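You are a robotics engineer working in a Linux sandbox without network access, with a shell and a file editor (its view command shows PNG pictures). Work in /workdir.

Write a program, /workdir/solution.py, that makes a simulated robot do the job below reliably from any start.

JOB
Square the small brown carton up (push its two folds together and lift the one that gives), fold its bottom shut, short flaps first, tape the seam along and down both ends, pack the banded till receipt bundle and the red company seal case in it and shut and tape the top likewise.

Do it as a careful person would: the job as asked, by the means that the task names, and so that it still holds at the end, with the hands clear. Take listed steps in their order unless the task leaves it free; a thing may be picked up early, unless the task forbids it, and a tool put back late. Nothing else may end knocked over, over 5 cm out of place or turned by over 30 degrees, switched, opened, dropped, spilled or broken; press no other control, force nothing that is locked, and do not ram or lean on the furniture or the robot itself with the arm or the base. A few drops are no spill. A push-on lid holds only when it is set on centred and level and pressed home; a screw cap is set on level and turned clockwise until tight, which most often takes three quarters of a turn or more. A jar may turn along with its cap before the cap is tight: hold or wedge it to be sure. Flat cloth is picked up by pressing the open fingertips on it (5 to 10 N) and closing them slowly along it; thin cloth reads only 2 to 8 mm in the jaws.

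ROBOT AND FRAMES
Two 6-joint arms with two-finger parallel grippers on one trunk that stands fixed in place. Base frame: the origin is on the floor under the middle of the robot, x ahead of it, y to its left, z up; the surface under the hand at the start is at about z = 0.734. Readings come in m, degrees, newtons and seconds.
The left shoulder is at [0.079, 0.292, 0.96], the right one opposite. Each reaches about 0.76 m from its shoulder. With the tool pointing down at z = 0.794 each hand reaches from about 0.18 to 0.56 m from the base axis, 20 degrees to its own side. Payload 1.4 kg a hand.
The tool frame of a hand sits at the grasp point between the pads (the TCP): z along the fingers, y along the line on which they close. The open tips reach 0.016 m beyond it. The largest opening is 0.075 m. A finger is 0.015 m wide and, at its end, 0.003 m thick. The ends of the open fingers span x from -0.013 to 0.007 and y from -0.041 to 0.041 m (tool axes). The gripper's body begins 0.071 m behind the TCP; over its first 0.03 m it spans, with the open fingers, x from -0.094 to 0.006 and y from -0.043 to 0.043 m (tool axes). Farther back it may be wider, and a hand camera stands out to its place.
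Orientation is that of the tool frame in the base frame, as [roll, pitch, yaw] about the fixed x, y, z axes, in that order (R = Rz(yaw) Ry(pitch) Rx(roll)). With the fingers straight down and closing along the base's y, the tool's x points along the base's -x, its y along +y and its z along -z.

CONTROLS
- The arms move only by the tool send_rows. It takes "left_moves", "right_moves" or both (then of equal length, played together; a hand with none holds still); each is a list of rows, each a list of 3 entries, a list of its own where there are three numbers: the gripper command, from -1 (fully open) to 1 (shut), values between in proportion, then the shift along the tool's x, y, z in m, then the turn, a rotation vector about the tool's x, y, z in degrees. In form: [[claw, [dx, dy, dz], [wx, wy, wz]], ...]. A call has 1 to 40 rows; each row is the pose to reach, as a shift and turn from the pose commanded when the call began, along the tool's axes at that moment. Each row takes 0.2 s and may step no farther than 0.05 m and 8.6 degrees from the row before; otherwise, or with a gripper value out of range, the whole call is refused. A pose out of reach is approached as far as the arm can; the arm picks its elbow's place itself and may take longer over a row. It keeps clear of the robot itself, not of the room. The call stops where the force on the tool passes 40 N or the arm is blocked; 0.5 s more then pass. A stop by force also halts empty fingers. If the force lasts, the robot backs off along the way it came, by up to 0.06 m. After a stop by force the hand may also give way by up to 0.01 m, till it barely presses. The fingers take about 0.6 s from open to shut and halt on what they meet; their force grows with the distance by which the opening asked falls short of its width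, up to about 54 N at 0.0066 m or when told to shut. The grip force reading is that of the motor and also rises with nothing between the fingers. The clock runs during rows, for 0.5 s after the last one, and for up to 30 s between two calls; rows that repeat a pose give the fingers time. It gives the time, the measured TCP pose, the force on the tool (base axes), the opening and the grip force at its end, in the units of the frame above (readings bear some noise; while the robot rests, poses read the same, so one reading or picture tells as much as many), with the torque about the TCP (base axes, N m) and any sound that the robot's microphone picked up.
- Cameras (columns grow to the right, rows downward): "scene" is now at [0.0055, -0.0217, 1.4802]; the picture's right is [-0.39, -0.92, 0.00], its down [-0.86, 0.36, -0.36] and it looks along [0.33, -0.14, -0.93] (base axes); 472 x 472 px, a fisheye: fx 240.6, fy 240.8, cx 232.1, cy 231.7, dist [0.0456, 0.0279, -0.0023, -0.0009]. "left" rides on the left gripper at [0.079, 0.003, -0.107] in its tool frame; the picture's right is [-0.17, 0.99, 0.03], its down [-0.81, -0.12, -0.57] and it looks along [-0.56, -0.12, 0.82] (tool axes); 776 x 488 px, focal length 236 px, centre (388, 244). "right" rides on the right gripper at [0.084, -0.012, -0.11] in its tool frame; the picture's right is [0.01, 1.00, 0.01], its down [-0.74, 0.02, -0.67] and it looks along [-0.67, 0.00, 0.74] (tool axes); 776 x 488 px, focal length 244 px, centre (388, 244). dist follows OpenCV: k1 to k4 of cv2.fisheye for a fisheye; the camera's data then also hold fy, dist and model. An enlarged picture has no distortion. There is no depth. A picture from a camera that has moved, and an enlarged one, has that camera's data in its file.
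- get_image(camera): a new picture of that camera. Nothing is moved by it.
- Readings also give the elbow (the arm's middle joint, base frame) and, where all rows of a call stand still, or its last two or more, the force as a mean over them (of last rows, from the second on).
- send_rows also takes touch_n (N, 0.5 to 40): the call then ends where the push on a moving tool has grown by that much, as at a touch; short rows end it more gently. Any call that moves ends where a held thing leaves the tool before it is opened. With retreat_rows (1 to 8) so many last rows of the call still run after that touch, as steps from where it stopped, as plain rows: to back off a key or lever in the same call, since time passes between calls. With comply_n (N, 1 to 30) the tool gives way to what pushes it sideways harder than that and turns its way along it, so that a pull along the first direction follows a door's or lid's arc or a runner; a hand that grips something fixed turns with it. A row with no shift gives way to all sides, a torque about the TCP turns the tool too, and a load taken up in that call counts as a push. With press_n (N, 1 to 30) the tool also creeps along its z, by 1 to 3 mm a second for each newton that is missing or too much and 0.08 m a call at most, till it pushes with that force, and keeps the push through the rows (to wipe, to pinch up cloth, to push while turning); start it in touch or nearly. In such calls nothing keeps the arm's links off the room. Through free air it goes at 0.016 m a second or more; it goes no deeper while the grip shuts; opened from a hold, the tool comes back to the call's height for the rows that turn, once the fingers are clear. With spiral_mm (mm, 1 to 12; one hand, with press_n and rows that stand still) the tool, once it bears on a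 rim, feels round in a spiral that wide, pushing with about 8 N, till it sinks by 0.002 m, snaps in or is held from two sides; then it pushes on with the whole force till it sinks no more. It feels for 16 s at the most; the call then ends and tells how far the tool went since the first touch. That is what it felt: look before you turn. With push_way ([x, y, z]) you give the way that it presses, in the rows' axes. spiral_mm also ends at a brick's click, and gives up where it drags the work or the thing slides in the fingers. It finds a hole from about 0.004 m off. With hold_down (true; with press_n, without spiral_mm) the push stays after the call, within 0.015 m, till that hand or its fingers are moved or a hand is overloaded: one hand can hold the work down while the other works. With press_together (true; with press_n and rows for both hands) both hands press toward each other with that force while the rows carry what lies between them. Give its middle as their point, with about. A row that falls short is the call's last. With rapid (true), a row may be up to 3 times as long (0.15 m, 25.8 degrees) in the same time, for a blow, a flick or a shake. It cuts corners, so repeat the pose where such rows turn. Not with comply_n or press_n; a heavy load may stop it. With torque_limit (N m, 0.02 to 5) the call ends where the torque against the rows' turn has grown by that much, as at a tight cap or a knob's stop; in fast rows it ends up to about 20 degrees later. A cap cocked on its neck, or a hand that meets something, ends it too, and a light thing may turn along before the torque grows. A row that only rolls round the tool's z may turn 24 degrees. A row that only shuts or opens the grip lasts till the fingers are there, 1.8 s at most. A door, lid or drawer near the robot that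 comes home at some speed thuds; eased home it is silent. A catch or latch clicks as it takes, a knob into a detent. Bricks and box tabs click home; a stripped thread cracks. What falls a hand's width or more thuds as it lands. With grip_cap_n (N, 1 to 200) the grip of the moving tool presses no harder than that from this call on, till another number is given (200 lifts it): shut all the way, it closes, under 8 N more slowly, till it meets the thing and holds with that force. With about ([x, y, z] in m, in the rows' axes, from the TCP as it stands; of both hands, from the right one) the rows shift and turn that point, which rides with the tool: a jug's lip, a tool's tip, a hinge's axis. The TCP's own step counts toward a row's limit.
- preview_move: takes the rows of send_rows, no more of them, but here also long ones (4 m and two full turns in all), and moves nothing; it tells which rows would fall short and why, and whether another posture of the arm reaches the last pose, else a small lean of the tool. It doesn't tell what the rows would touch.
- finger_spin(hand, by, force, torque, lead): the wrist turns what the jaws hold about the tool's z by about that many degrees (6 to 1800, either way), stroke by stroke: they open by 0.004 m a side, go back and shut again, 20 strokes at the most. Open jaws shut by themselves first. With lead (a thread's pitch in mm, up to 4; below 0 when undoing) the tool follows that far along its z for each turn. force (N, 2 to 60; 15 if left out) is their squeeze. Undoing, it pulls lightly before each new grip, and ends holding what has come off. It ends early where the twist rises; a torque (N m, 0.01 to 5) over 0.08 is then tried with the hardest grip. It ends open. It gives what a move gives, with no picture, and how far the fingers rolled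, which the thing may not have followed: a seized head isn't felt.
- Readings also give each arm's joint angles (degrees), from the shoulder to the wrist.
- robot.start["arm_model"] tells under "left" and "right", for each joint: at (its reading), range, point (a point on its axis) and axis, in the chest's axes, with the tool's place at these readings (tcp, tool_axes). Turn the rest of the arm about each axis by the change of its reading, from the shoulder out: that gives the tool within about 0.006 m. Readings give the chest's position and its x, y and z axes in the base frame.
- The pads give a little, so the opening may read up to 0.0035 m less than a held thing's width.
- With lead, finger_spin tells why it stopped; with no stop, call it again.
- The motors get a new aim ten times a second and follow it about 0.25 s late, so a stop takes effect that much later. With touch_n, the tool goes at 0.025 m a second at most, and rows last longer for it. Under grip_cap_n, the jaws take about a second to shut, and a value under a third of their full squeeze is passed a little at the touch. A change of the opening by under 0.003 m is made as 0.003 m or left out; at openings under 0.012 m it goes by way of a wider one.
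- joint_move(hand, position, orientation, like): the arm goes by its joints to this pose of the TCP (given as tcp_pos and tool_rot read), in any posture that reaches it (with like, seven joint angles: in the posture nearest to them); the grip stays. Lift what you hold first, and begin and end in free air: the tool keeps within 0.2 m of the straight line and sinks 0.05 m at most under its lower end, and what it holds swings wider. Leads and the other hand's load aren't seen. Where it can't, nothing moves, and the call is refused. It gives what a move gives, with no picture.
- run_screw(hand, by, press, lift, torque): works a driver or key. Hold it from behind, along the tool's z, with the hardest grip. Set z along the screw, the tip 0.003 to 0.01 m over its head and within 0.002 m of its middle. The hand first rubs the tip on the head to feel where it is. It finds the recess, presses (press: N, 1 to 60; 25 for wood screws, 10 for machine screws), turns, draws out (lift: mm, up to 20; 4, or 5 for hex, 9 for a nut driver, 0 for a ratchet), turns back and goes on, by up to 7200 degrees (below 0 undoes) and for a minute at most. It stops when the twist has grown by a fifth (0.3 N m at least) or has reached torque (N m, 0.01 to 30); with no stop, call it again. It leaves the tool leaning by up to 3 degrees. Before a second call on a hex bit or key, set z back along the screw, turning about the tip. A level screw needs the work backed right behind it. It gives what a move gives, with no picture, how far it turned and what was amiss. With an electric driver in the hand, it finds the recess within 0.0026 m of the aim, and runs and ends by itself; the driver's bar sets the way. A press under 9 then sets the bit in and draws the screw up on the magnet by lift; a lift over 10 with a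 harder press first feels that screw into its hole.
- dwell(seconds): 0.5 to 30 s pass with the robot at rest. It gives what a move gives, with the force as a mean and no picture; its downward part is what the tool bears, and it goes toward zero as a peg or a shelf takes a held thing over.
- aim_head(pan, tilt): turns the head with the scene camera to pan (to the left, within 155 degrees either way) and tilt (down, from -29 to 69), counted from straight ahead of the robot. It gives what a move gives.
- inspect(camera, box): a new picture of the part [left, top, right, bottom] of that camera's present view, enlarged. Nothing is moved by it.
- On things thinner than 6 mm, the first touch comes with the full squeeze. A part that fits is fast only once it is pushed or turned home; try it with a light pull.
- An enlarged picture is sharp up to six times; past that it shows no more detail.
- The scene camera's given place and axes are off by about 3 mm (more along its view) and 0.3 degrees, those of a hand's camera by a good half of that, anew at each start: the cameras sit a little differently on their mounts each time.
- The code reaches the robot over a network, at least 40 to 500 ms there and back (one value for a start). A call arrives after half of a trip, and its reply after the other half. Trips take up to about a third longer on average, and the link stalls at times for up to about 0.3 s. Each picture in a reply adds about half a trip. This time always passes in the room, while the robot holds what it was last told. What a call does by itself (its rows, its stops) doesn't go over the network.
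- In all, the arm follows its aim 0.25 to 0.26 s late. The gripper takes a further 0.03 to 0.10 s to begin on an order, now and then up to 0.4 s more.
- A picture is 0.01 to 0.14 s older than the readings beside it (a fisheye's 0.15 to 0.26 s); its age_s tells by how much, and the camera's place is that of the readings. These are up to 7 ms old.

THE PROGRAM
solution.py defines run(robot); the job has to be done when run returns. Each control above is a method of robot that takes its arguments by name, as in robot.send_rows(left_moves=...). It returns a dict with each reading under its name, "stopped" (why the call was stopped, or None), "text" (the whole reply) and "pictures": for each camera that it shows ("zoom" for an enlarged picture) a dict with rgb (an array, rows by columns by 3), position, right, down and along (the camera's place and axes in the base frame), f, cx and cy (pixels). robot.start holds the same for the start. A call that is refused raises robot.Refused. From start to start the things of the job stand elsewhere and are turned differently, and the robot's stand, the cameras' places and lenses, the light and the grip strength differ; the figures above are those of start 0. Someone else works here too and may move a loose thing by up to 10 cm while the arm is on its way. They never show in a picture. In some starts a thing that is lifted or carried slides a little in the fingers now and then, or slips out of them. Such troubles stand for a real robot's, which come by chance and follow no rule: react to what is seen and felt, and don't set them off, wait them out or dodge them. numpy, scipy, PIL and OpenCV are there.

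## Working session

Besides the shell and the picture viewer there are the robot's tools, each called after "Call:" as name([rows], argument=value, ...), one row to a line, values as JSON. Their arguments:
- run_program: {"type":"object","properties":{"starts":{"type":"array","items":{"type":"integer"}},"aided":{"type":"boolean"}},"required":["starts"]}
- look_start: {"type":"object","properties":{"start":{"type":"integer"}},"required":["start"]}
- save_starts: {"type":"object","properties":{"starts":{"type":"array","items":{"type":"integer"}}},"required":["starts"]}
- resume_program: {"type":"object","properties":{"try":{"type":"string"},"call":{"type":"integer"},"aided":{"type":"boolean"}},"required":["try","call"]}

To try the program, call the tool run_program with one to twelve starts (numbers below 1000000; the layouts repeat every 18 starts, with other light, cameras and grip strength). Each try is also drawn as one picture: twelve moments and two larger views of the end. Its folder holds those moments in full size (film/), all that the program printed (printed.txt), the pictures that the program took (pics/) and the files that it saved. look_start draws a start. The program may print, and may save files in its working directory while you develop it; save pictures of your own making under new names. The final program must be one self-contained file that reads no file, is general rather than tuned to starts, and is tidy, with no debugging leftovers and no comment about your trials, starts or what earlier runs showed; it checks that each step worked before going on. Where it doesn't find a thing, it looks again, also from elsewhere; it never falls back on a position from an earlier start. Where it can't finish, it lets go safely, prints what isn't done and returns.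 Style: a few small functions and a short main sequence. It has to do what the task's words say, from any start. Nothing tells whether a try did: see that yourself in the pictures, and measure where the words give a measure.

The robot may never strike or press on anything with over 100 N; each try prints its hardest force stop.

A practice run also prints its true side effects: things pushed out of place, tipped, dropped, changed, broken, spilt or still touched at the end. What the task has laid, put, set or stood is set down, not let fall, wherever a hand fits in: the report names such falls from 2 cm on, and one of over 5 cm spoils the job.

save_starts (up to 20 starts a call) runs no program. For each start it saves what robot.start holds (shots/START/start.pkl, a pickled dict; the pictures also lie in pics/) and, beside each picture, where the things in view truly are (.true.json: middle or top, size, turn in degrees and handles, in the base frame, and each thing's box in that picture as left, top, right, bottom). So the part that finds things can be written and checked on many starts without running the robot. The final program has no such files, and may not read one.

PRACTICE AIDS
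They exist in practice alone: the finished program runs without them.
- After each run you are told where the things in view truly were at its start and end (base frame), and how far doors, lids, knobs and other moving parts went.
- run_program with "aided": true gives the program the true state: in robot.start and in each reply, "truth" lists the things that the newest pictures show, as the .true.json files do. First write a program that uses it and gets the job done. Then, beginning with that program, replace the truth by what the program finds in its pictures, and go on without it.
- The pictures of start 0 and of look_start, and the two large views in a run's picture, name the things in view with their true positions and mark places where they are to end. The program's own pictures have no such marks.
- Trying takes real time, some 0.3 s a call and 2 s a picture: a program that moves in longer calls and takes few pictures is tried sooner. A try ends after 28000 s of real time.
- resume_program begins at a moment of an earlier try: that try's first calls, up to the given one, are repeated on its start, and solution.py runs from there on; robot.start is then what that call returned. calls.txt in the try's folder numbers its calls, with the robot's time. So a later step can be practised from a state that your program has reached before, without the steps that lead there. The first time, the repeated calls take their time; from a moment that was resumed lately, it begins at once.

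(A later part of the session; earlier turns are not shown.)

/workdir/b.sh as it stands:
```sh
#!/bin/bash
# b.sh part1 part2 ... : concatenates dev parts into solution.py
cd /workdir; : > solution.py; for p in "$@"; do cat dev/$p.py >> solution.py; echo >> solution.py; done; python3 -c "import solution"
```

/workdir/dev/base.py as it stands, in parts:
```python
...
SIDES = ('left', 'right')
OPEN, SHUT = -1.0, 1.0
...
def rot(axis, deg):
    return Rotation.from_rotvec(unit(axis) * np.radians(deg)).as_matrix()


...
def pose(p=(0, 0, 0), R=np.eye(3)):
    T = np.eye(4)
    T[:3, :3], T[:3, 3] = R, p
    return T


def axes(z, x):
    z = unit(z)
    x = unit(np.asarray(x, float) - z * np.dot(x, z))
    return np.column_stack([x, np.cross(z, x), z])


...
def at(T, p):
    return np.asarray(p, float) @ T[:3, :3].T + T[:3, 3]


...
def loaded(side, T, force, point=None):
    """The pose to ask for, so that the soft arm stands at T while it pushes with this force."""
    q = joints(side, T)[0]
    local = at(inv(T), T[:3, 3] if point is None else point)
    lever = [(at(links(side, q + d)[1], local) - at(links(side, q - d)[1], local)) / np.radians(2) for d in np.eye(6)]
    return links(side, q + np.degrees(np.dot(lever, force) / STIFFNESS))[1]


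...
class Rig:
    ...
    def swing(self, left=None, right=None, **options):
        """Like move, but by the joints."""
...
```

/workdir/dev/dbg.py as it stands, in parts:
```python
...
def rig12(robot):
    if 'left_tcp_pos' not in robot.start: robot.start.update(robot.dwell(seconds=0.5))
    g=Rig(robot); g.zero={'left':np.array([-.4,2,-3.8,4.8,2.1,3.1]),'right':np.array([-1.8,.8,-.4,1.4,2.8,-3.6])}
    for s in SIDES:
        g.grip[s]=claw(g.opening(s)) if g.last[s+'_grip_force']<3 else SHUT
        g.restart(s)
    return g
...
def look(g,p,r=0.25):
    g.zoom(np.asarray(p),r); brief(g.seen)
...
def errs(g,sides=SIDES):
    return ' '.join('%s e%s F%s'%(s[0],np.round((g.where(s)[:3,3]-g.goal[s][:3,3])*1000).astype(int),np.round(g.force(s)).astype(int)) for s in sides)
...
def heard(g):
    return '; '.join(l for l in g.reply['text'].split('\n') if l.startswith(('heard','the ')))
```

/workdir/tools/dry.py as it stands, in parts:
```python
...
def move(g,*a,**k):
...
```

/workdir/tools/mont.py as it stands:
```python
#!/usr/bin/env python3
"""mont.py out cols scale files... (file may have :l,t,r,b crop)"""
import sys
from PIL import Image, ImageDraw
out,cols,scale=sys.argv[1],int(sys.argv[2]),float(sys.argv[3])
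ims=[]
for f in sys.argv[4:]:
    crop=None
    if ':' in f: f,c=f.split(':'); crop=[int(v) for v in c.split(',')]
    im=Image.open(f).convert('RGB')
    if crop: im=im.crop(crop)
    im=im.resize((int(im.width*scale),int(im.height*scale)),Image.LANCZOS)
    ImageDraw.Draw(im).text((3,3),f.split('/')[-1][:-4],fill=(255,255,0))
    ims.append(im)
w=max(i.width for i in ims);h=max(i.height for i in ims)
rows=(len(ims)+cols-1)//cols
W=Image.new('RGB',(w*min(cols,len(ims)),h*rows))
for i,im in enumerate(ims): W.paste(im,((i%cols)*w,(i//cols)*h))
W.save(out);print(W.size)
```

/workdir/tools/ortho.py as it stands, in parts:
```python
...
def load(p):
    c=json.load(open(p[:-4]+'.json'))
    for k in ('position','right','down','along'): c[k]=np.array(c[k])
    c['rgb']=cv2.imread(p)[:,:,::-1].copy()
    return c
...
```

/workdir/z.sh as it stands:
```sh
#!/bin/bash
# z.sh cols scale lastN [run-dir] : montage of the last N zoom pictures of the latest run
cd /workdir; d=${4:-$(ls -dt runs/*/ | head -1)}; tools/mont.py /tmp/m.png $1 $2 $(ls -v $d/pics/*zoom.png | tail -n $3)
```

```bash
cd /workdir && for f in e3 e7 e8 e10 e12 e13 e16; do echo "#### $f"; cat dev/$f.py; done
```

```text
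#### e3
def run(robot):
    g=rig12(robot)
    C=pose([0.400,0.010,0.736],rot(Z,-88)); u,v=C[:3,0],C[:3,1]
    mid=at(C,[0.0,0,0.08])
    L=lambda a,h,t=45: tip(at(C,[a,0,h]),u*np.sin(np.radians(t))-Z*np.cos(np.radians(t)),-v)
    R=lambda a,h,t=55,b=0: tip(at(C,[a,b,h]),-u*np.sin(np.radians(t))-Z*np.cos(np.radians(t)),-v)
    look(g,mid)
    g.move(right=R(0.30,0.16)); print('free',wall(g.last))
    def arc(a,out=0):
        d=0.012/np.tan(np.radians(a/2))-0.004; t=np.interp(a,[36,90,140],[65,48,25])
        a=np.radians(a); p=np.array([0.21+0.15*np.cos(a),0.15*np.sin(a)]); p=p+np.array([np.cos(a/2),np.sin(a/2)])*(out-d); return R(p[0]-0.105,0.004+p[1],t)
    for a1,hold in ((90,30),(118,0.5),(118,0.5),(118,30),(135,0.5),(145,0.5),(152,0.5)):
        a0=wall(g.last); c=truth(g.last)['c']; C[:2,3]=c['centre'][:2]
        g.move(left=[L(-0.12,0.02),L(-0.108,0.001)],right=[arc(a0,0.05),arc(a0,0)],grips=dict(right=claw(0.024)),speed=0.1)
        g.move(left=L(-0.105,0.001,52),right=[arc(a) for a in np.linspace(a0,min(a1,118),10)],speed=0.06)
        if a1>118:
            g.move(left=[L(-0.2,0.06,52),L(-0.28,0.12,52)])
            g.move(right=[arc(a) for a in np.linspace(118,a1,5)],speed=0.06)
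        print('arc',a1,errs(g),wall(g.last)); rec(g)
        robot.dwell(seconds=hold)
        g.move(right=[arc(a) for a in np.linspace(a1,a1-20,3)]+[arc(a1-30,0.06),R(0.26,0.2)],speed=0.1)
        print('free',wall(g.last),wall(robot.dwell(seconds=20)))
        if wall(g.last)>88: break
    look(g,mid)
#### e7
z0=0.736
def HP(t,back=0,up=0,beta=50,c0=np.array([.412,.023]),c1=np.array([.38,-.06]),y0=-85,y1=-90,sg=1,al=45):
    u=rot(Z,y0+(y1-y0)*t)@X; v=np.cross(Z,u); R=rot(-u,90*t); a=np.radians(90*t)
    c=np.array([*(c0+(c1-c0)*t),z0+0.079*np.cos(a)+0.126*np.sin(a)+up])
    b=np.radians(beta); d=v*np.cos(b)-u*np.sin(b)
    F=rot(-u,al*(1-t))
    return pose(c+R@(-v*(0.108+back)+Z*0.077),R@F@axes(d,sg*np.cross(d,Z)))
def run(robot):
    g=rig12(robot); c=[.38,0,.85]
    g.move(grips=dict(right=claw(.06)))
    g.swing(right=HP(0,0.04,0.1))
    g.move(right=[HP(0,0.04),HP(0)],speed=0.08); look(g,c)
    g.move(grips=dict(right=SHUT),rest=3); print(errs(g),g.opening('right')); look(g,c)
    for a,b in ((0,.33),(.33,.66),(.66,1)):
        g.move(right=[HP(t,0,0.0) for t in np.linspace(a,b,5)],speed=0.08); print(errs(g)); look(g,c)
    g.move(right=HP(1,0,0.04),speed=0.04); look(g,c)
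    g.move(right=HP(1,0,0),speed=0.04); look(g,c)
    g.move(grips=dict(right=claw(.03)),rest=3)
    g.move(right=HP(1,0.06),speed=0.06); look(g,c)
#### e8
z0=0.736
def lean(p,n,d,tilt,op=0):
    t=np.radians(tilt); z=n*np.sin(t)+d*np.cos(t); x=np.cross(n,d)
    return tip(p+(n*np.cos(t)-d*np.sin(t))*op/2,z,x*np.sign(x@np.cross(Y,d)))
def run(robot):
    g=rig12(robot); c1=np.array([.388,-.03,.863]); u=-Y
    def both(seq,**k):
        return g.move([h[0] for h in seq],[h[1] for h in seq],**k)
    def flap(a,op=0,r=0.055,up=0):
        t=np.interp(a,[0,140],[25,22]); a=np.radians(a)
        return [lean(c1+Z*(up+0.047+r*np.cos(a))-sg*u*(0.107-r*np.sin(a)),sg*u,-Z,t,op) for sg in (1,-1)]
    def sq(th,up=0):
        return [pose(c1+Z*(0.11+up)-sg*u*0.107,rot(Z,th-90)@rot(Y,-22)@axes(-Z,-X)) for sg in (1,-1)]
    g.move(grips=dict(left=claw(.04),right=claw(.04)))
    g.move(right=shifted(g.goal['right'],[-.03,-.03,.03]),left=shifted(g.goal['left'],[0,0,.18])); g.swing(*sq(72,0.06)); print(errs(g)); brief(g.last); both([sq(72)]); g.move(grips=dict(left=SHUT,right=SHUT),rest=3); look(g,c1)
    for th in (90,140,90):
        both([sq(th)]); print(th,errs(g)); brief(g.last)
    g.move(grips=dict(left=claw(.03),right=claw(.03)),rest=3); look(g,c1)
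    if abs(wall(g.seen)-90)>8: return
    op=.03
    both([flap(a,op) for a in np.linspace(-5,30,5)],speed=0.05); print(errs(g)); look(g,c1)
    both([flap(a,op) for a in np.linspace(30,60,5)],speed=0.05); print(errs(g)); look(g,c1)
    a0=60
    for a1 in (90,120,140):
        both([flap(a,op) for a in np.linspace(a0,a1,12)],speed=0.06); print(a1,errs(g)); look(g,c1)
        a0=a1-70
        both([flap(a,op) for a in np.linspace(a1,a0,8)],speed=0.08); look(g,c1)
#### e10
z0=0.736
def lean(side,p,n,tilt,op=0,pitch=12,sg=None):
    t=np.radians(tilt); z=n*np.sin(t)-Z*np.cos(t); y=n*np.cos(t)+Z*np.sin(t); x=np.cross(n,Z)
    x=x*(sg or np.sign(-x@X)); Rs=[axes(z,x)@rot(Y,-k) for k in range(pitch,60,2)]
    return easiest(side,[pose(p+y*op/2-R[:,2]*.016,R) for R in Rs])
c1=np.array([.39,-.05,.863]); u=rot(Z,-45)@X; v=np.cross(Z,u)
def sq(c,yaw):
    return [pose(c+Z*0.11-sg*rot(Z,yaw)@X*0.107,rot(Z,yaw+90)@rot(Y,-22)@axes(-Z,-X)) for sg in (1,-1)]
def flap(a,n,half,h,r=0.055,op=.03,up=0,off=0,F=0,tilt=24):
    a=np.radians(a); w=np.cross(n,Z); w=w*np.sign(-w@X)
    return [loaded(s,lean(s,c1+w*off+Z*(up+h+r*np.cos(a))-sg*n*(half-r*np.sin(a)),sg*n,tilt,op),F*(sg*n*np.cos(a)-Z*np.sin(a))) for s,sg in zip(SIDES,(1,-1))]
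def run(robot):
    g=rig12(robot)
    def both(seq,**k):
        return g.move([h[0] for h in seq],[h[1] for h in seq],**k)
    c1[:2]=[.383,-.049]
    def step(seq,**k):
        both(seq,**k); print(errs(g)); rec(g); look(g,c1)
    S=lambda a,**k: flap(a,u,.107-np.interp(a,[90,170],[0,.006]),.047,r=np.interp(a,[50,150],[.06,.035]),tilt=np.interp(a,[90,160],[20,0]),op=0,**k)
    g.move(grips=dict(left=SHUT,right=SHUT))
    for a1 in (135,135,150,165,180):
        both([S(a,F=3) for a in np.linspace(70,a1,8)],speed=0.05); print(a1,errs(g)); look(g,c1)
        both([S(a) for a in np.linspace(a1,55,8)],speed=0.08); brief(g.last)
        if truth(g.last)['c right bottom flap']['now']>92: break
    look(g,c1)
#### e12
z0=0.736
def on_flap(hinge,n,w,a,b,op=0,r=.053,beta=25):
    k=np.cross(Z,n); A,B=rot(k,a),rot(k,b)
    R=B@rot(np.cross(Z,w),-beta)@axes(-Z,-w)
    return pose(hinge+A@Z*r-R[:,2]*.016+B@n*op/2,R)
PARK={s:links(s,np.array([sg*50,0,100,75,0,0.]))[1] for s,sg in zip(SIDES,(1,-1))}
def run(robot):
    g=rig12(robot); c=np.array([.385,-.043,.863])
    g.move(*[shifted(g.goal[s],Z*.05) for s in SIDES]); g.swing(right=PARK['right'],speed=.25,spin=40)
    for sg,a0 in ((1,-12),(-1,0)):
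        look(g,c); B=true_box(g,pose(c,rot(Z,-42))); u,v=B[:3,0],B[:3,1]
        H=lambda *a,**k: on_flap(at(B,[-.01,sg*.075,.050]),-sg*v,u,*a,**k)
        g.move(left=[shifted(H(a0,a0),Z*.05)],grips=dict(left=claw(.05)))
        g.move(left=H(a0,a0),speed=.08)
        g.move(grips=dict(left=SHUT),rest=2); print(errs(g,['left']),g.opening('left'))
        for a in ([0,5,10,15,20,25,30,38,46,30,15,0,10,20,30,46,20] if sg>0 else [20,46,20]):
            g.move(left=H(a,a),spin=20); T=truth(g.last).get('c back bottom flap',{})
            print(a,T.get('now'),'%.2f'%(np.array(g.last['left_torque'])@u),end=' | ')
        print()
        g.move(grips=dict(left=claw(.03))); g.move(left=[H(20,20,r=.11),H(0,0,r=.12)])
    look(g,c); B=true_box(g,pose(c,rot(Z,-42))); u,v=B[:3,0],B[:3,1]
    def L(a,F=0,up=0):
        b=np.radians(a); r=np.interp(a,[30,90],[.06,.05]); o=[]
        for s,sg in zip(SIDES,(1,-1)):
            T=shifted(on_flap(at(B,[0,sg*.077,.053]),-sg*v,u,a,-np.interp(a,[20,90],[45,35]),r=r,beta=30 if sg>0 else 0),Z*up)
            o.append(loaded(s,T,F*(-sg*v*np.cos(b)-Z*np.sin(b)),at(T,[0,0,.016])))
        return o
    def both(seq,**k):
        g.move([h[0] for h in seq],[h[1] for h in seq],**k); print(errs(g)); look(g,c)
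    g.swing(*L(-10,up=.05),grips=dict(left=SHUT,right=SHUT))
    both([L(-10)]); both([L(15),L(30,3),L(45,4)],speed=.05); both([L(60,4),L(75,4),L(90,6)],speed=.05)
    both([L(60),L(30),L(10,up=.05)]);g.swing(right=PARK['right'],speed=.25,spin=40)
    B=true_box(g,pose(c,rot(Z,-42))); u,v=B[:3,0],B[:3,1]
    P=on_flap(at(B,[-.06,0,.054]),v,u,0,0,r=0,beta=30)
    g.move(left=shifted(P,Z*.08),grips=dict(left=OPEN))
    g.move(left=loaded('left',P,-Z*10),speed=.05); print(errs(g,['left'])); look(g,c)
#### e13
z0=0.736; GUNINFO=True
ROLLER=np.array([.1415,-.051,.029])
def hold(beta,flip,x=-.05):
    b=np.radians(beta); z=-Z*np.cos(b)+X*np.sin(b)
    return pose(np.array([x,-.018,.028]),axes(z,flip*X))
def gun(p,t,th):
    a=np.radians(th); return pose(p,axes(np.cross(Z,t),-t*np.cos(a)-Z*np.sin(a)))@pose(-ROLLER)
def run(robot):
    g=rig12(robot); c=np.array([.385,-.043,.863]); G=pose([.381,-.451,z0],rot(Z,17)); R=['right']
    B=pose([.383,-.038,.863],rot(Z,-43)); u,v=B[:3,0],B[:3,1]
    g.move(left=loaded('left',g.goal['left'],-Z*4),grips=dict(left=OPEN))
    H=hold(0,-1,-.07)
    g.swing(right=shifted(G@H,Z*.08),grips=dict(right=claw(.06)),speed=.25,spin=40)
    g.move(right=G@H,speed=.08); g.move(grips=dict(right=SHUT),rest=2); print(errs(g,R),g.opening('right')); look(g,G[:3,3])
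    g.move(right=[shifted(turned(G@H,G[:3,3],Z,a),Z*.003) for a in np.linspace(0,55,8)]); print(errs(g,R))
    G=turned(G,G[:3,3],Z,55)
    g.move(grips=dict(right=claw(.06))); g.move(right=shifted(G@H,Z*.08)); look(g,G[:3,3])
    if hasattr(g,'seen'):
        t=truth(g.seen)['red tape gun']; G=pose([*t['centre'][:2],z0],rot(Z,t['yaw']))
    H=hold(25,1)
    g.swing(right=shifted(G@H,Z*.08),spin=40)
    g.move(right=G@H,speed=.08); g.move(grips=dict(right=SHUT),rest=2); print(errs(g,R),g.opening('right')); look(g,G[:3,3])
    g.move(right=shifted(G@H,Z*.12),speed=.08); print(errs(g,R),g.last['right_torque']); look(g,G[:3,3]+Z*.1)
    U=lambda s,d,th: gun(at(B,[s,0,.053+d]),-u,th)@H
    g.swing(right=U(.2,0,90)); print(errs(g,R),g.last['right_torque']); look(g,at(B,[.1,0,.1]))
    g.move(right=U(.15,-.04,90)); print(errs(g),g.last['right_torque']); look(g,at(B,[.1,0,.1]))
    print((g.where('right')@inv(H)@pose([0,0,.029]))[:3,3])
    if hasattr(g,'seen'): print(truth(g.seen)['red tape gun'])
#### e16
def run(robot):
    g=rig12(robot); R=['right']; g.grip.update(left=OPEN,right=SHUT)
    B=pose([.383,-.038,.863],rot(Z,-43)); u,v=B[:3,0],B[:3,1]
    H=hold(25,1); g.load['right']=(3.7,at(inv(H),[.02,0,.025]))
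    def U(s,d,th,fu=0,fz=0):
        p=at(B,[s,-.006,.053+d-.002]); return loaded('right',gun(p,-u,th)@H,u*fu+Z*fz,p)
    def step(seq,pic=False,speed=.03):
        g.move(right=seq,speed=speed,rest=2); G=inv(B)@g.where('right')@inv(H); T=truth(g.last); tr=''
        if 'red tape gun' in T:
            c=at(inv(B),T['red tape gun']['centre']); h=at(inv(B),T['red tape gun']['handles'][0]); x=unit(c-h); y=unit(np.cross(-Y,x))
            tr=((c+x*.1294-y*.0767)*1000-[0,0,53]).round()
        print(heard(g)[6:],(at(G,ROLLER)*1000-[0,0,53]).round(),tr,'th%.0f'%np.degrees(np.arctan2(-G[2,0],G[0,0])))
        if pic: g.zoom(at(B,[0,0,.05]),.18) if hasattr(robot,'inspect') else 0
        return 'snap' in heard(g)
    P=on_flap(at(B,[-.06,0,.054]),v,u,0,0,r=0,beta=30)
    g.move(left=loaded('left',P,-Z*12),right=U(.145,-.05,92))
    step([U(.119,-.05,92),U(.119,-.05,92,-3)]); step([U(.119,-.012,92,-3)]); step([U(.122,-.008,92)],speed=.06); step([U(.122,.018,92),U(.105,.018,90)]); step([U(.105,.012,90,0,-4)])
    step([U(.06,.012,88,0,-4)],True)
    Q=on_flap(at(B,[-.05,.058,.054]),-v,u,0,-35,r=0,beta=35)
    g.move(left=[shifted(P,Z*.02),shifted(Q,Z*.03)],grips=dict(left=SHUT)); g.move(left=[Q,loaded('left',Q,-Z*10,at(Q,[0,0,.016]))],speed=.05)
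    step([U(0,.012,75,0,-4),U(-.10,.012,50,0,-4)]); step([U(-.105,.018,48),U(-.128,.018,45),U(-.128,-.008,42)],speed=.06)
    for f in (.5,1,2,3): step([U(-.119,-.008,42,f)])
    for d in (-.02,-.035,-.05,-.06): step([U(-.119,d,42,3)],d<-.04)
    for th in range(48,90,6):
        if step([U(-.119,-.055,th,3)]): break
    step([U(-.13,-.05,60),U(-.13,.04,70),U(.17,.06,90)],True,.1); brief(g.last)
    g.move(left=[Q,shifted(Q,Z*.06)]); g.swing(left=links('left',np.array([50,0,100,75,0,0.]))[1])
    G=pose([.394,-.456,z0],rot(Z,71)); g.swing(right=shifted(G@H,Z*.1)); g.move(right=G@H,speed=.05); g.load['right']=None; g.move(right=G@H); g.move(grips=dict(right=claw(.06))); g.move(right=shifted(G@H,Z*.1)); look(g,G[:3,3])
```

View /workdir/start0/pics/000_scene.png

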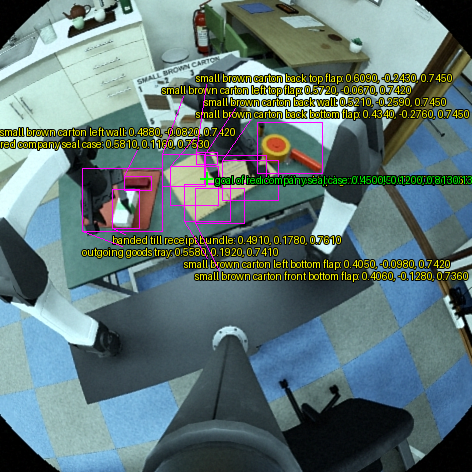

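```bash
cd /workdir && ls runs/041_start12 runs/041_start12/pics runs/041_start12/film; ls runs/*.png 2>/dev/null | head
```

```text
runs/041_start12:
calls.txt
film
film.png
pics
printed.txt
solution.py

runs/041_start12/film:
00_532s.png
01_532s.png
02_550s.png
03_550s.png
04_550s.png
05_579s.png
06_579s.png
07_611s.png
08_611s.png
09_611s.png
10_612s.png
11_612s.png

runs/041_start12/pics:
260_zoom.json
260_zoom.png
270_scene.json
270_scene.png
271_zoom.json
271_zoom.png
285_zoom.json
285_zoom.png
287_zoom.json
287_zoom.png
291_zoom.json
291_zoom.png
300_zoom.json
300_zoom.png
```

View /workdir/runs/041_start12/film.png

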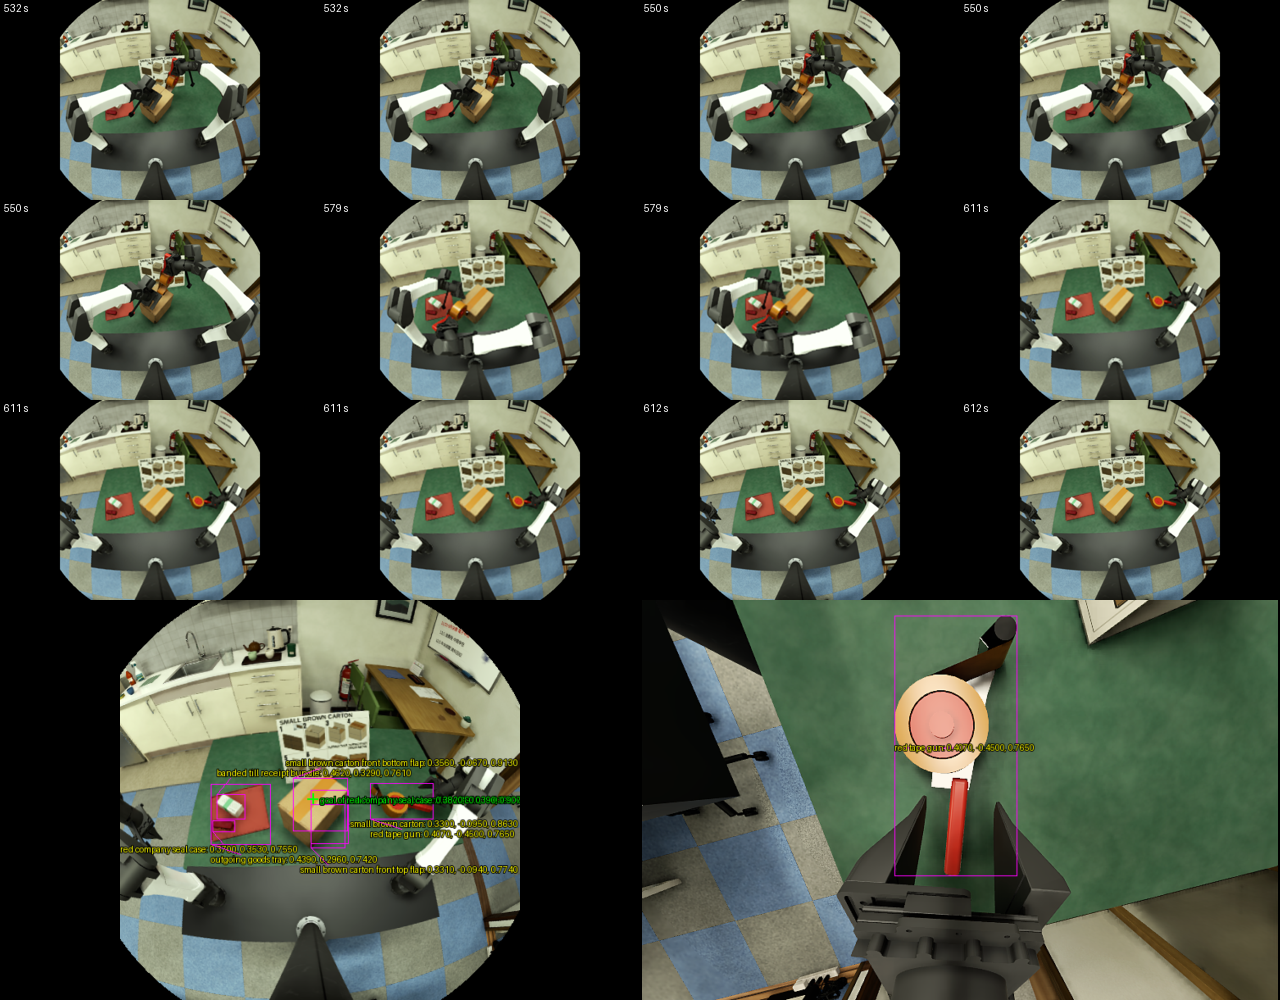

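```bash
cd /workdir && python3 -c "
import json,glob
for s in (0,12):
    for f in sorted(glob.glob('shots/%d/pics/*scene*.true.json'%s))[:1]:
        d=json.load(open(f))
        for t in (d if isinstance(d,list) else d.get('things',d)): print(t)
" | cut -c1-330; cat tools/layouts.py
```

```text
{'name': 'small brown carton', 'centre': [0.494, -0.112, 0.736], 'size': [0.21, 0.101, 0.004], 'yaw': -79.0, 'tilt': 0, 'foot_top_z': [0.734, 0.738]}
{'name': 'banded till receipt bundle', 'centre': [0.491, 0.178, 0.761], 'size': [0.131, 0.057, 0.044], 'yaw': 153.0, 'tilt': 0, 'foot_top_z': [0.738, 0.783], 'box': [112, 189, 139, 228]}
{'name': 'small brown carton inside', 'top': [0.45, -0.12, 0.813], 'size': [0.198, 0.138], 'yaw': -79.0}
{'name': 'red company seal case', 'centre': [0.581, 0.116, 0.753], 'size': [0.102, 0.036, 0.03], 'yaw': -116.0, 'tilt': 0, 'foot_top_z': [0.738, 0.768], 'box': [124, 176, 151, 190]}
{'name': 'outgoing goods tray', 'centre': [0.558, 0.192, 0.741], 'size': [0.278, 0.246, 0.013], 'yaw': -117.0, 'tilt': 0, 'foot_top_z': [0.734, 0.747], 'box': [82, 168, 162, 231]}
{'name': 'small brown carton left bottom flap', 'centre': [0.405, -0.098, 0.742], 'handles': [[0.38, -0.127, 0.743]], 'moves': 'turns', 'axis': [0.18, -0.98, 0.03], 'pivot': [0.442, -0.091, 0.742], 'now': 0.0, 'shut_open': [90.0, 0.0], 'box': [184, 184, 230, 221]}
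{'name': 'small brown carton front bottom flap', 'centre': [0.406, -0.128, 0.736], 'handles': [[0.371, -0.1, 0.736]], 'moves': 'turns', 'axis': [-0.18, 0.98, 0.0], 'pivot': [0.444, -0.121, 0.736], 'now': 0.0, 'shut_open': [90.0, 0.0], 'box': [195, 188, 244, 223]}
{'name': 'small brown carton back bottom flap', 'centre': [0.434, -0.276, 0.745], 'handles': [[0.411, -0.314, 0.745]], 'moves': 'turns', 'axis': [0.18, -0.98, 0.0], 'pivot': [0.472, -0.269, 0.745], 'now': 0.0, 'shut_open': [90.0, 0.0], 'box': [222, 160, 278, 200]}
{'name': 'small brown carton left wall', 'centre': [0.488, -0.082, 0.742], 'moves': 'turns', 'axis': [-0.98, -0.18, 0.0], 'pivot': [0.502, -0.156, 0.743], 'now': 2.0, 'shut_open': [90.0, 0.0], 'box': [170, 166, 218, 205]}
{'name': 'small brown carton back wall', 'centre': [0.521, -0.259, 0.745], 'moves': 'turns', 'axis': [-0.98, -0.18, 0.0], 'pivot': [0.541, -0.362, 0.743], 'now': 178.0, 'shut_open': [90.0, 0.0], 'box': [204, 155, 266, 183]}
{'name': 'small brown carton left top flap', 'centre': [0.572, -0.067, 0.742], 'handles': [[0.601, -0.061, 0.742]], 'moves': 'turns', 'axis': [-0.18, 0.98, -0.03], 'pivot': [0.534, -0.074, 0.742], 'now': 0.0, 'shut_open': [90.0, 0.0], 'box': [162, 154, 205, 186]}
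{'name': 'small brown carton front top flap', 'centre': [0.581, -0.095, 0.736], 'handles': [[0.61, -0.09, 0.736]], 'moves': 'turns', 'axis': [0.18, -0.98, 0.0], 'pivot': [0.544, -0.103, 0.736], 'now': 0.0, 'shut_open': [90.0, 0.0]}
{'name': 'small brown carton back top flap', 'centre': [0.609, -0.243, 0.745], 'handles': [[0.638, -0.237, 0.745]], 'moves': 'turns', 'axis': [-0.18, 0.98, 0.0], 'pivot': [0.571, -0.25, 0.745], 'now': 0.0, 'shut_open': [90.0, 0.0], 'box': [196, 152, 217, 164]}
{'name': 'red tape gun', 'centre': [0.486, -0.45, 0.763], 'size': [0.307, 0.125, 0.058], 'yaw': 31.0, 'tilt': 0, 'foot_top_z': [0.734, 0.792], 'handles': [[0.414, -0.513, 0.763]], 'box': [257, 122, 322, 173]}
{'name': 'small brown carton', 'centre': [0.396, 0.0, 0.738], 'size': [0.21, 0.101, 0.004], 'yaw': -90.0, 'tilt': 0, 'foot_top_z': [0.736, 0.74]}
{'name': 'banded till receipt bundle', 'centre': [0.459, 0.316, 0.761], 'size': [0.121, 0.052, 0.041], 'yaw': 58.0, 'tilt': 0, 'foot_top_z': [0.74, 0.782], 'box': [120, 247, 152, 276]}
{'name': 'small brown carton inside', 'top': [0.352, 0.0, 0.815], 'size': [0.198, 0.138], 'yaw': -90.0}
{'name': 'red company seal case', 'centre': [0.366, 0.337, 0.755], 'size': [0.097, 0.035, 0.029], 'yaw': 81.0, 'tilt': 0, 'foot_top_z': [0.74, 0.769], 'box': [114, 278, 141, 292]}
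{'name': 'red tape gun', 'centre': [0.381, -0.451, 0.765], 'size': [0.307, 0.125, 0.058], 'yaw': 17.0, 'tilt': 0, 'foot_top_z': [0.736, 0.794], 'handles': [[0.296, -0.495, 0.765]], 'box': [314, 231, 367, 308]}
{'name': 'small brown carton right wall', 'centre': [0.397, -0.18, 0.741], 'moves': 'turns', 'axis': [-1.0, 0.0, 0.0], 'pivot': [0.397, -0.105, 0.74], 'now': 2.0, 'shut_open': [90.0, 0.0]}
{'name': 'small brown carton right bottom flap', 'centre': [0.312, -0.18, 0.741], 'handles': [[0.282, -0.156, 0.74]], 'moves': 'turns', 'axis': [0.0, 1.0, -0.03], 'pivot': [0.35, -0.18, 0.741], 'now': -0.0, 'shut_open': [90.0, 0.0]}
{'name': 'small brown carton right top flap', 'centre': [0.482, -0.18, 0.741], 'handles': [[0.512, -0.18, 0.741]], 'moves': 'turns', 'axis': [0.0, -1.0, 0.03], 'pivot': [0.444, -0.18, 0.741], 'now': -0.0, 'shut_open': [90.0, 0.0]}
{'name': 'small brown carton back wall', 'centre': [0.397, -0.15, 0.747], 'moves': 'turns', 'axis': [-1.0, 0.0, 0.0], 'pivot': [0.397, -0.255, 0.745], 'now': 178.0, 'shut_open': [90.0, 0.0], 'box': [230, 259, 292, 288]}
{'name': 'small brown carton back bottom flap', 'centre': [0.308, -0.15, 0.747], 'handles': [[0.278, -0.184, 0.747]], 'moves': 'turns', 'axis': [0.0, -1.0, 0.0], 'pivot': [0.346, -0.15, 0.747], 'now': 0.0, 'shut_open': [90.0, 0.0], 'box': [234, 284, 295, 309]}
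{'name': 'small brown carton back top flap', 'centre': [0.486, -0.149, 0.747], 'handles': [[0.515, -0.149, 0.747]], 'moves': 'turns', 'axis': [0.0, 1.0, 0.0], 'pivot': [0.447, -0.15, 0.747], 'now': 0.0, 'shut_open': [90.0, 0.0], 'box': [230, 244, 285, 262]}
{'name': 'outgoing goods tray', 'centre': [0.437, 0.282, 0.742], 'size': [0.267, 0.236, 0.012], 'yaw': 104.0, 'tilt': 0, 'foot_top_z': [0.736, 0.749], 'box': [112, 236, 185, 308]}
import json,glob,numpy as np,cv2,sys
sys.path.insert(0,'tools'); from ortho import *
S=.0032
def things(s):
    T={}
    for f in glob.glob(f'shots/{s}/pics/*.true.json'):
        d=json.load(open(f))
        for t in (d if isinstance(d,list) else d.get('things',d)): T[t['name']]=t
    return T
def px(p): return np.stack([(0.55-p[...,1])/S,(0.95-p[...,0])/S],-1).astype(np.int32)
def rect(c,yaw,x0,x1,y0,y1):
    a=np.radians(yaw); R=np.array([[np.cos(a),-np.sin(a)],[np.sin(a),np.cos(a)]])
    return np.array([[x0,y0],[x1,y0],[x1,y1],[x0,y1]])@R.T+c[:2]
if __name__=='__main__':
  ims=[]
  for s in range(18):
    o=ortho(load(f'shots/{s}/pics/000_scene.png'),0.73,s=S); T=things(s); o=(o*.75).astype(np.uint8)
    for x in (.2,.4,.6): cv2.line(o,(0,int((0.95-x)/S)),(500,int((0.95-x)/S)),(200,200,200),1)
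    for y in (-0.3,0,0.3): cv2.line(o,(int((0.55-y)/S),0),(int((0.55-y)/S),400),(200,200,200),1)
    for n,t in T.items():
        if n=='small brown carton': r=rect(t['centre'],t['yaw'],-.105,.255,-.125,.125)
        elif 'foot_top_z' in t: a,b=np.array(t['size'][:2])/2; r=rect(t['centre'],t['yaw'],-a,a,-b,b)
        else: continue
        cv2.polylines(o,[px(r)],True,(255,255,0),1)
    cv2.putText(o,str(s),(5,25),0,0.9,(255,255,0),2); ims.append(o)
  ims+= [ims[0]*0]*2
  cv2.imwrite('/tmp/m.png',np.vstack([np.hstack(ims[i:i+4]) for i in range(0,20,4)])[:,:,::-1])
```

```bash
cd /workdir && cat > dev/e18.py <<'EOF'
def run(robot):
    g=rig12(robot); c=np.array([.382,-.039,.863])
    def S(al=0,foot=.077,out=0,up=0,F=0,yaw=-43,pitch=None):
        o=[]; B=pose(c,rot(Z,yaw)); u,v=B[:3,0],B[:3,1]
        for s,sg in zip(SIDES,(-1,1)):
            p=at(B,[sg*(.107+out),foot,-.127+up])+rot(-u,al)@(-v*.132+Z*.16)
            R=rot(-u,min(al,50)*.9-50)@rot(v,sg*33)@axes(-Z,-v)
            T=pose(p-R[:,2]*.016-R[:,1]*np.sign(R[:,1]@u)*sg*.0375,R)
            o.append(loaded(s,T,-sg*u*F+Z*F*.12,p))
        return o
    def both(seq,**k):
        g.move([h[0] for h in seq],[h[1] for h in seq],**k); print(errs(g),heard(g)); look(g,c)
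    g.swing(*S(out=.02,up=.06),grips=dict(left=OPEN,right=OPEN),spin=40)
    both([S(out=.02),S(),S(F=4)],speed=.05)
    both([S(a,np.interp(a,[0,50],[.077,-.06]),up=.012,F=4,yaw=-43-a*.8) for a in (0,12,25,38,50)],speed=.05)
    both([S(a,-.06,F=4,yaw=-83) for a in (50,60,70)],speed=.05)
    both([S(a,-.06,F=4,yaw=-83) for a in (80,90)],speed=.05)
    both([S(90,-.06,yaw=-83),S(90,-.06,out=.025,yaw=-83),S(90,-.06,out=.04,up=.08,yaw=-83)],speed=.05)
EOF
./b.sh base dbg gunlib e18 && python3 tools/dry.py
```

```text
L337 m [14, 17] hh 121 body 63 low 204; L338 m [14, 28] hh 47 body 3 low 154;  
L339 m [17, 25] hh 45 body 20 low 156;  
L340 m [46, 25] hh 50 body 188 low 184;  
L341 m [46, 24] hh 46 body 215 low 137;  
   !! margin right [24, 24, 21, -3, -3]
L342 m [27, -3] hh 52 body 226 low 130;  
```

```bash
cd /workdir && sed -i 's/min(al,50)\*.9-50/min(al,50)*.6-30/; s/S(90,-.06,out=.04,up=.08,yaw=-83)/S(90,-.06,out=.04,up=.04,yaw=-83)/' dev/e18.py && ./b.sh base dbg gunlib e18 && python3 tools/dry.py
```

```text
L337 m [15, 8] hh 122 body 110 low 215; L338 m [19, 8] hh 43 body 55 low 156;  
L339 m [20, 17] hh 43 body 78 low 160;  
L340 m [39, 17] hh 51 body 200 low 184;  
L341 m [39, 13] hh 47 body 221 low 138;  
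   !! margin right [13, 13, 10, -5, -5]
L342 m [28, -5] hh 53 body 215 low 130;  
```

Call:
resume_program(try="041_start12", call=253, aided=true)

```text
start 12: the program ran to its end; ended at 636 s after 14 calls; force stops 0; side effects: none; picture: runs/043_start12/film.png
truly, at the start (base frame, m): small brown carton middle [0.396, 0.0, 0.738], turned -90.0 degrees; banded till receipt bundle middle [0.459, 0.316, 0.761], turned 58.0 degrees; small brown carton inside top [0.352, 0.0, 0.815], turned -90.0 degrees; red company seal case middle [0.366, 0.337, 0.755], turned 81.0 degrees; red tape gun middle [0.381, -0.451, 0.765], turned 17.0 degrees; small brown carton right wall middle [0.397, -0.18, 0.741], turned to 2.0 degrees (shut 90.0, open 0.0); small brown carton right bottom flap middle [0.312, -0.18, 0.741], turned to -0.0 degrees (shut 90.0, open 0.0); small brown carton right top flap middle [0.482, -0.18, 0.741], turned to -0.0 degrees (shut 90.0, open 0.0); small brown carton back wall middle [0.397, -0.15, 0.747], turned to 178.0 degrees (shut 90.0, open 0.0); small brown carton back bottom flap middle [0.308, -0.15, 0.747], turned to 0.0 degrees (shut 90.0, open 0.0); small brown carton back top flap middle [0.486, -0.149, 0.747], turned to 0.0 degrees (shut 90.0, open 0.0); outgoing goods tray middle [0.437, 0.282, 0.742], turned 104.0 degrees
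truly, at the end (base frame, m): small brown carton middle [0.457, -0.026, 0.892], turned -84.0 degrees; banded till receipt bundle middle [0.462, 0.329, 0.761], turned 56.0 degrees; small brown carton inside top [0.502, -0.021, 0.815], turned -84.0 degrees; red company seal case middle [0.37, 0.353, 0.755], turned 80.0 degrees; small brown carton left wall middle [0.446, 0.077, 0.815], turned to 87.4 degrees (shut 90.0, open 0.0); small brown carton left bottom flap middle [0.497, 0.044, 0.816], turned to 90.0 degrees (shut 90.0, open 0.0); small brown carton right wall middle [0.469, -0.135, 0.815], turned to 87.4 degrees (shut 90.0, open 0.0); small brown carton front bottom flap middle [0.508, -0.02, 0.853], turned to 90.2 degrees (shut 90.0, open 0.0); small brown carton left top flap middle [0.362, 0.069, 0.815], turned to -1.3 degrees (shut 90.0, open 0.0); small brown carton front top flap middle [0.369, -0.036, 0.891], turned to 1.3 degrees (shut 90.0, open 0.0); small brown carton right top flap middle [0.385, -0.144, 0.815], turned to 0.4 degrees (shut 90.0, open 0.0); small brown carton back bottom flap middle [0.508, -0.027, 0.776], turned to 90.3 degrees (shut 90.0, open 0.0); carton leaflet middle [0.698, -0.124, 0.869], turned -82.0 degrees; small brown carton back wall middle [0.458, -0.032, 0.738], turned to 92.6 degrees (shut 90.0, open 0.0); small brown carton back top flap middle [0.37, -0.042, 0.738], turned to 0.5 degrees (shut 90.0, open 0.0); outgoing goods tray middle [0.439, 0.296, 0.742], turned 101.0 degrees
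truly, parts that move: small brown carton right wall turns from 90 (shut) to 0 (open) degrees: 2 at the start, 2 to 87.4 on the way, 87.4 at the end; small brown carton right bottom flap turns from 90 (shut) to 0 (open) degrees: -0 at the start, -0 to 90.1 on the way, 90 at the end; small brown carton right top flap turns from 90 (shut) to 0 (open) degrees: -0 at the start, -0 to 0.4 on the way, 0.4 at the end; small brown carton back wall turns from 90 (shut) to 0 (open) degrees: 178 at the start, 92.6 to 178 on the way, 92.6 at the end; small brown carton back bottom flap turns from 90 (shut) to 0 (open) degrees: 0 at the start, 0 to 90.3 on the way, 90.3 at the end; small brown carton back top flap turns from 90 (shut) to 0 (open) degrees: 0 at the start, -0.4 to 0.5 on the way, 0.5 at the end; small brown carton left bottom flap turns from 90 (shut) to 0 (open) degrees: 91 at the start, 90 to 91 on the way, 90 at the end; small brown carton left wall turns from 90 (shut) to 0 (open) degrees: 87.4 at the start, 87.4 to 87.4 on the way, 87.4 at the end
l e[-11  20 -18] F[-7  9 -2] r e[ 17 -12  -5] F[10 -4  0] 
   T: c [0.329, -0.093, 0.864] y-43.0 t90 BBF=90 FBF=90 LBF=91 RBF=90 RW=87
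l e[ -1  17 -16] F[-10   6  -4] r e[  9 -14  -6] F[-5 -5  0] 
   T: c [0.33, -0.042, 0.955] y-83.0 t148 BBF=90 FBF=90 LBF=90 RW=87
l e[ -3  19 -14] F[-13   5  -3] r e[  4 -17  -7] F[-13  -6  -3] 
   T: c [0.395, -0.032, 0.927] y-84.0 t161 BBF=90 FBF=90 LBF=90 RW=87
l e[ -2  22 -10] F[-12   6  -1] r e[  5 -20  -7] F[-16  -6  -4] 
   T: c [0.457, -0.025, 0.894] y-84.0 t179 BBF=90 FBF=90 LBF=90 RW=87
   !! margin right [13, 13, 10, -5, -5]
l e[ 1 -1 -3] F[-1 -1 -4] r e[23  0 -3] F[-14   0  -4] 
   T: c [0.457, -0.026, 0.892] y-84.0 t180 BBF=90 FBF=90 LBF=90 RW=87
```

```bash
cd /workdir && ./z.sh 3 0.8 5
```

```text
(1131, 754)
```

View /tmp/m.png

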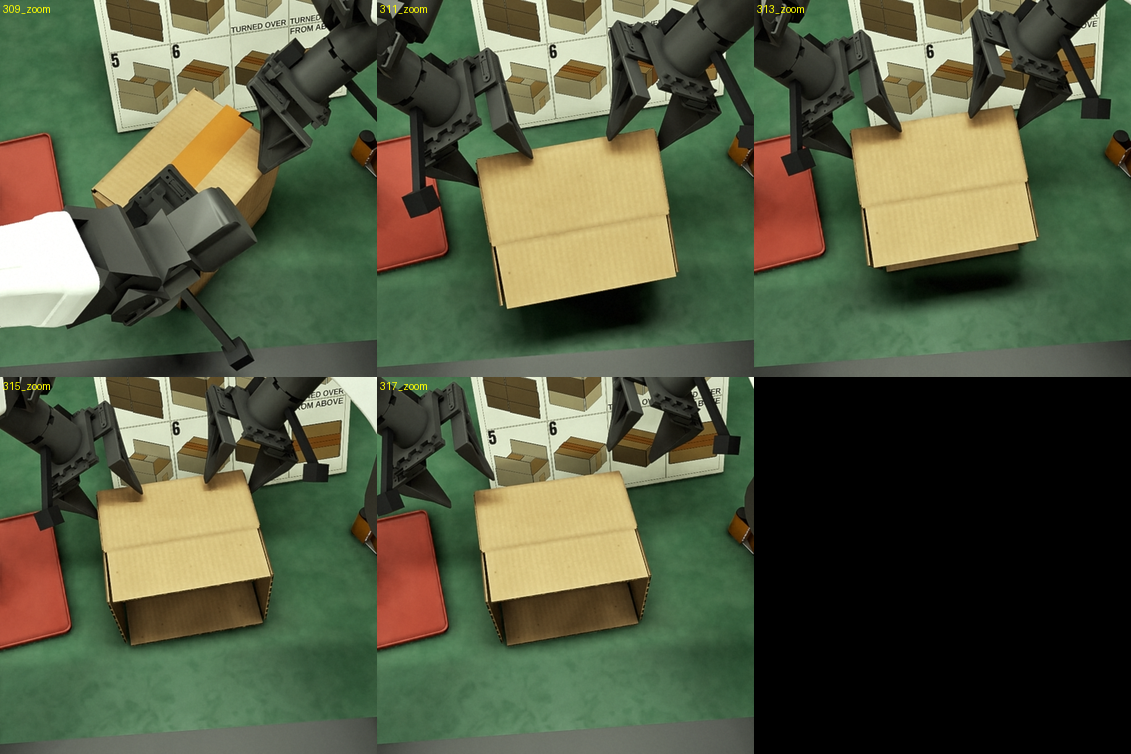

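```bash
cd /workdir
cat dev/e2.py; head -20 runs/010_start12/calls.txt | cut -c1-150; tail -2 runs/043_start12/calls.txt | cut -c1-100
```

```text
import pickle
def run(robot):
    g=Rig(robot); log=[]
    rng=np.random.default_rng(2)
    mid=np.array([0.396,-0.075,0.74])
    park={s:links(s,[sg*50,0,100,75,0,0])[1] for s,sg in zip(SIDES,(1,-1))}
    g.swing(left=park['left'],right=park['right'],speed=0.22)
    g.aim([0.4,-0.05,0.8]); g.zoom(mid,0.25)
    def rec(s): return dict(T=g.read(s),F=g.force(s),M=np.array(g.last[s+'_torque']),t=g.last['clock'])
    def odd():
        for l in g.last['text'].split('\n'):
            if not l.startswith(('left_','right_','clock','chest','head','left joints','right joints')): print('    >>', l)
    print(robot.preview_move(right_moves=[[-1,[-0.5,0,0],[0,0,0]]])['text'])
    print(robot.preview_move(right_moves=[[-1,[0,0,0],[0,0,170]]])['text'])
    for s in ('right','left'):
        n=0
        while n<20:
            z=unit([rng.uniform(-0.3,1.2),rng.uniform(-1.2,1.2),-1]); R=axes(z,rng.normal(size=3))
            look=R@unit([-0.3,0,1])
            if look[2]>-0.6: continue
            campos=mid-look*rng.uniform(0.26,0.34)
            P=pose(campos-R@[0.08,0,-0.11],R)
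            if margin(s,P)<6 or P[2,3]<0.82: continue
            q0,q1=joints(s,g.cmd[s])[0],joints(s,P)[0]
            if abs(q1[0])>55 or q1[2]>135: continue
            if min(links(s,q0+(q1-q0)*t)[1][2,3] for t in np.linspace(0,1,20))<0.82: continue
            n+=1
            g.swing(**{s:P},speed=0.22,spin=42); odd()
            rs=[rec(s)]
            for d in ([0.5,1,3,8] if n<4 else [1]):
                g.last=robot.dwell(seconds=d); rs.append(rec(s))
            robot.get_image(camera=s)
            log.append((s,q0,q1,rs))
        g.swing(**{s:park[s]},speed=0.22)
    pickle.dump(log,open('log.pkl','wb'))
    P=pose([0.25,-0.35,0.80],axes(-Z,-X))
    g.swing(right=P,rest=3); show(g,'over',['right'])
    g.move(right=shifted(P,-0.07*Z),touch_n=4); show(g,'touch',['right']); print(g.last['right_torque'])
    g.move(right=g.cmd['right'],rest=3); show(g,'stay',['right']); print(g.last['right_torque'])
    g.move(right=P,rest=3); show(g,'up',['right']); print(g.last['right_torque'])
    g.jump('right',P); show(g,'jump',['right']); print(g.last['right_torque'])
1 0.8 s joint_move
2 1.6 s joint_move
3 2.7 s aim_head
4 2.8 s get_image
5 8.4 s send_rows
6 8.5 s inspect
7 10.3 s send_rows
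8 11.7 s send_rows
9 13.2 s send_rows
10 13.3 s inspect
11 13.4 s inspect
12 13.5 s inspect
13 15.4 s send_rows
14 17.1 s send_rows
15 18.9 s send_rows
16 20.1 s send_rows
17 21.3 s send_rows
18 22.8 s send_rows
19 22.9 s inspect
20 23.0 s inspect
266 636.0 s send_rows
267 636.1 s inspect
```

```bash
cd /workdir && sed -n '/^def run/,$p' runs/010_start12/solution.py; cut -c1-170 runs/010_start12/printed.txt | head -40
```

```text
def run(robot):
    g=rig12(robot)
    C=pose([0.401,0.007,0.736],rot(Z,-88)); u,v=C[:3,0],C[:3,1]
    mid=at(C,[0.0,0,0.08])
    L=lambda a,h,t=45: tip(at(C,[a,0,h]),u*np.sin(np.radians(t))-Z*np.cos(np.radians(t)),-v)
    R=lambda a,h,t=55: tip(at(C,[a,0,h]),-u*np.sin(np.radians(t))-Z*np.cos(np.radians(t)),-v)
    look(g,mid)
    def arc(a):
        r=np.interp(a,[15,50],[0.148,0.135]); a=np.radians(a); return R(0.105+r*np.cos(a),0.003+r*np.sin(a))
    a0=15
    for a1 in (40,90,105,120):
        g.move(left=L(-0.103,0.001,45 if a1<100 else 58),right=[arc(a) for a in np.arange(a0+5,a1+1,5)],speed=0.06); print('arc',a1,errs(g),wall(g.last)); rec(g)
        if a1>40:
            look(g,mid)
            g.move(right=[arc(a) for a in np.arange(a1-5,39,-5)],speed=0.1); print('back',errs(g),wall(g.last))
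            print(wall(robot.dwell(seconds=10)))
        a0=40
    look(g,mid)

   T: c [0.401, 0.011, 0.742] y-88.0 t2 LW=7 RW=7 LTF=0 BW=173 RTF=-0 RBF=-0 LBF=0 FTF=0 BTF=0 BBF=0 FBF=0
arc 40 l e[ 3  7 -1] F[6 6 0] r e[ 10 -26  -5] F[  7 -15   0] 14.0
arc 90 l e[ 3  7 -1] F[ 6  4 -4] r e[ 2  0 15] F[ 8 -4  3] 90.4
   T: c [0.4, 0.011, 0.74] y-88.0 t1 LW=90 RW=90 LTF=0 LBF=0 RTF=-0 BW=90 RBF=-0 FTF=0 BTF=0 BBF=0 FBF=0
back l e[ 1  5 -2] F[ 5  4 -3] r e[ 3 -6  7] F[-7  0  4] 41.9
41.6
arc 105 l e[ 0  6 -1] F[-1  1  6] r e[ 1  3 15] F[ 4 -2  3] 106.7
   T: c [0.399, 0.01, 0.742] y-87.0 t2 LW=107 RW=107 LTF=0 LBF=0 RTF=-0 BW=73 RBF=-0 FTF=0 BTF=0 BBF=0 FBF=0
back l e[ 0  6 -1] F[-3  2  5] r e[ 2 -5  9] F[-7  1  4] 44.1
43.7
arc 120 l e[ 0  6 -1] F[-3  2  4] r e[-1  5 15] F[ 1 -1  5] 121.3
   T: c [0.399, 0.009, 0.742] y-87.0 t2 LW=121 RW=121 LTF=0 LBF=0 RTF=-0 RBF=-0 BW=59 FTF=0 BTF=0 BBF=0 FBF=0
back l e[ 0  5 -1] F[-2  2  5] r e[ 3 -5 10] F[-8  0  7] 43.7
43.4
   T: c [0.399, 0.008, 0.738] y-87.0 t0 LW=43 RW=43 LTF=0 RTF=-0 BW=137 LBF=0 RBF=-0 BTF=0 FTF=0 FBF=0 BBF=0
```

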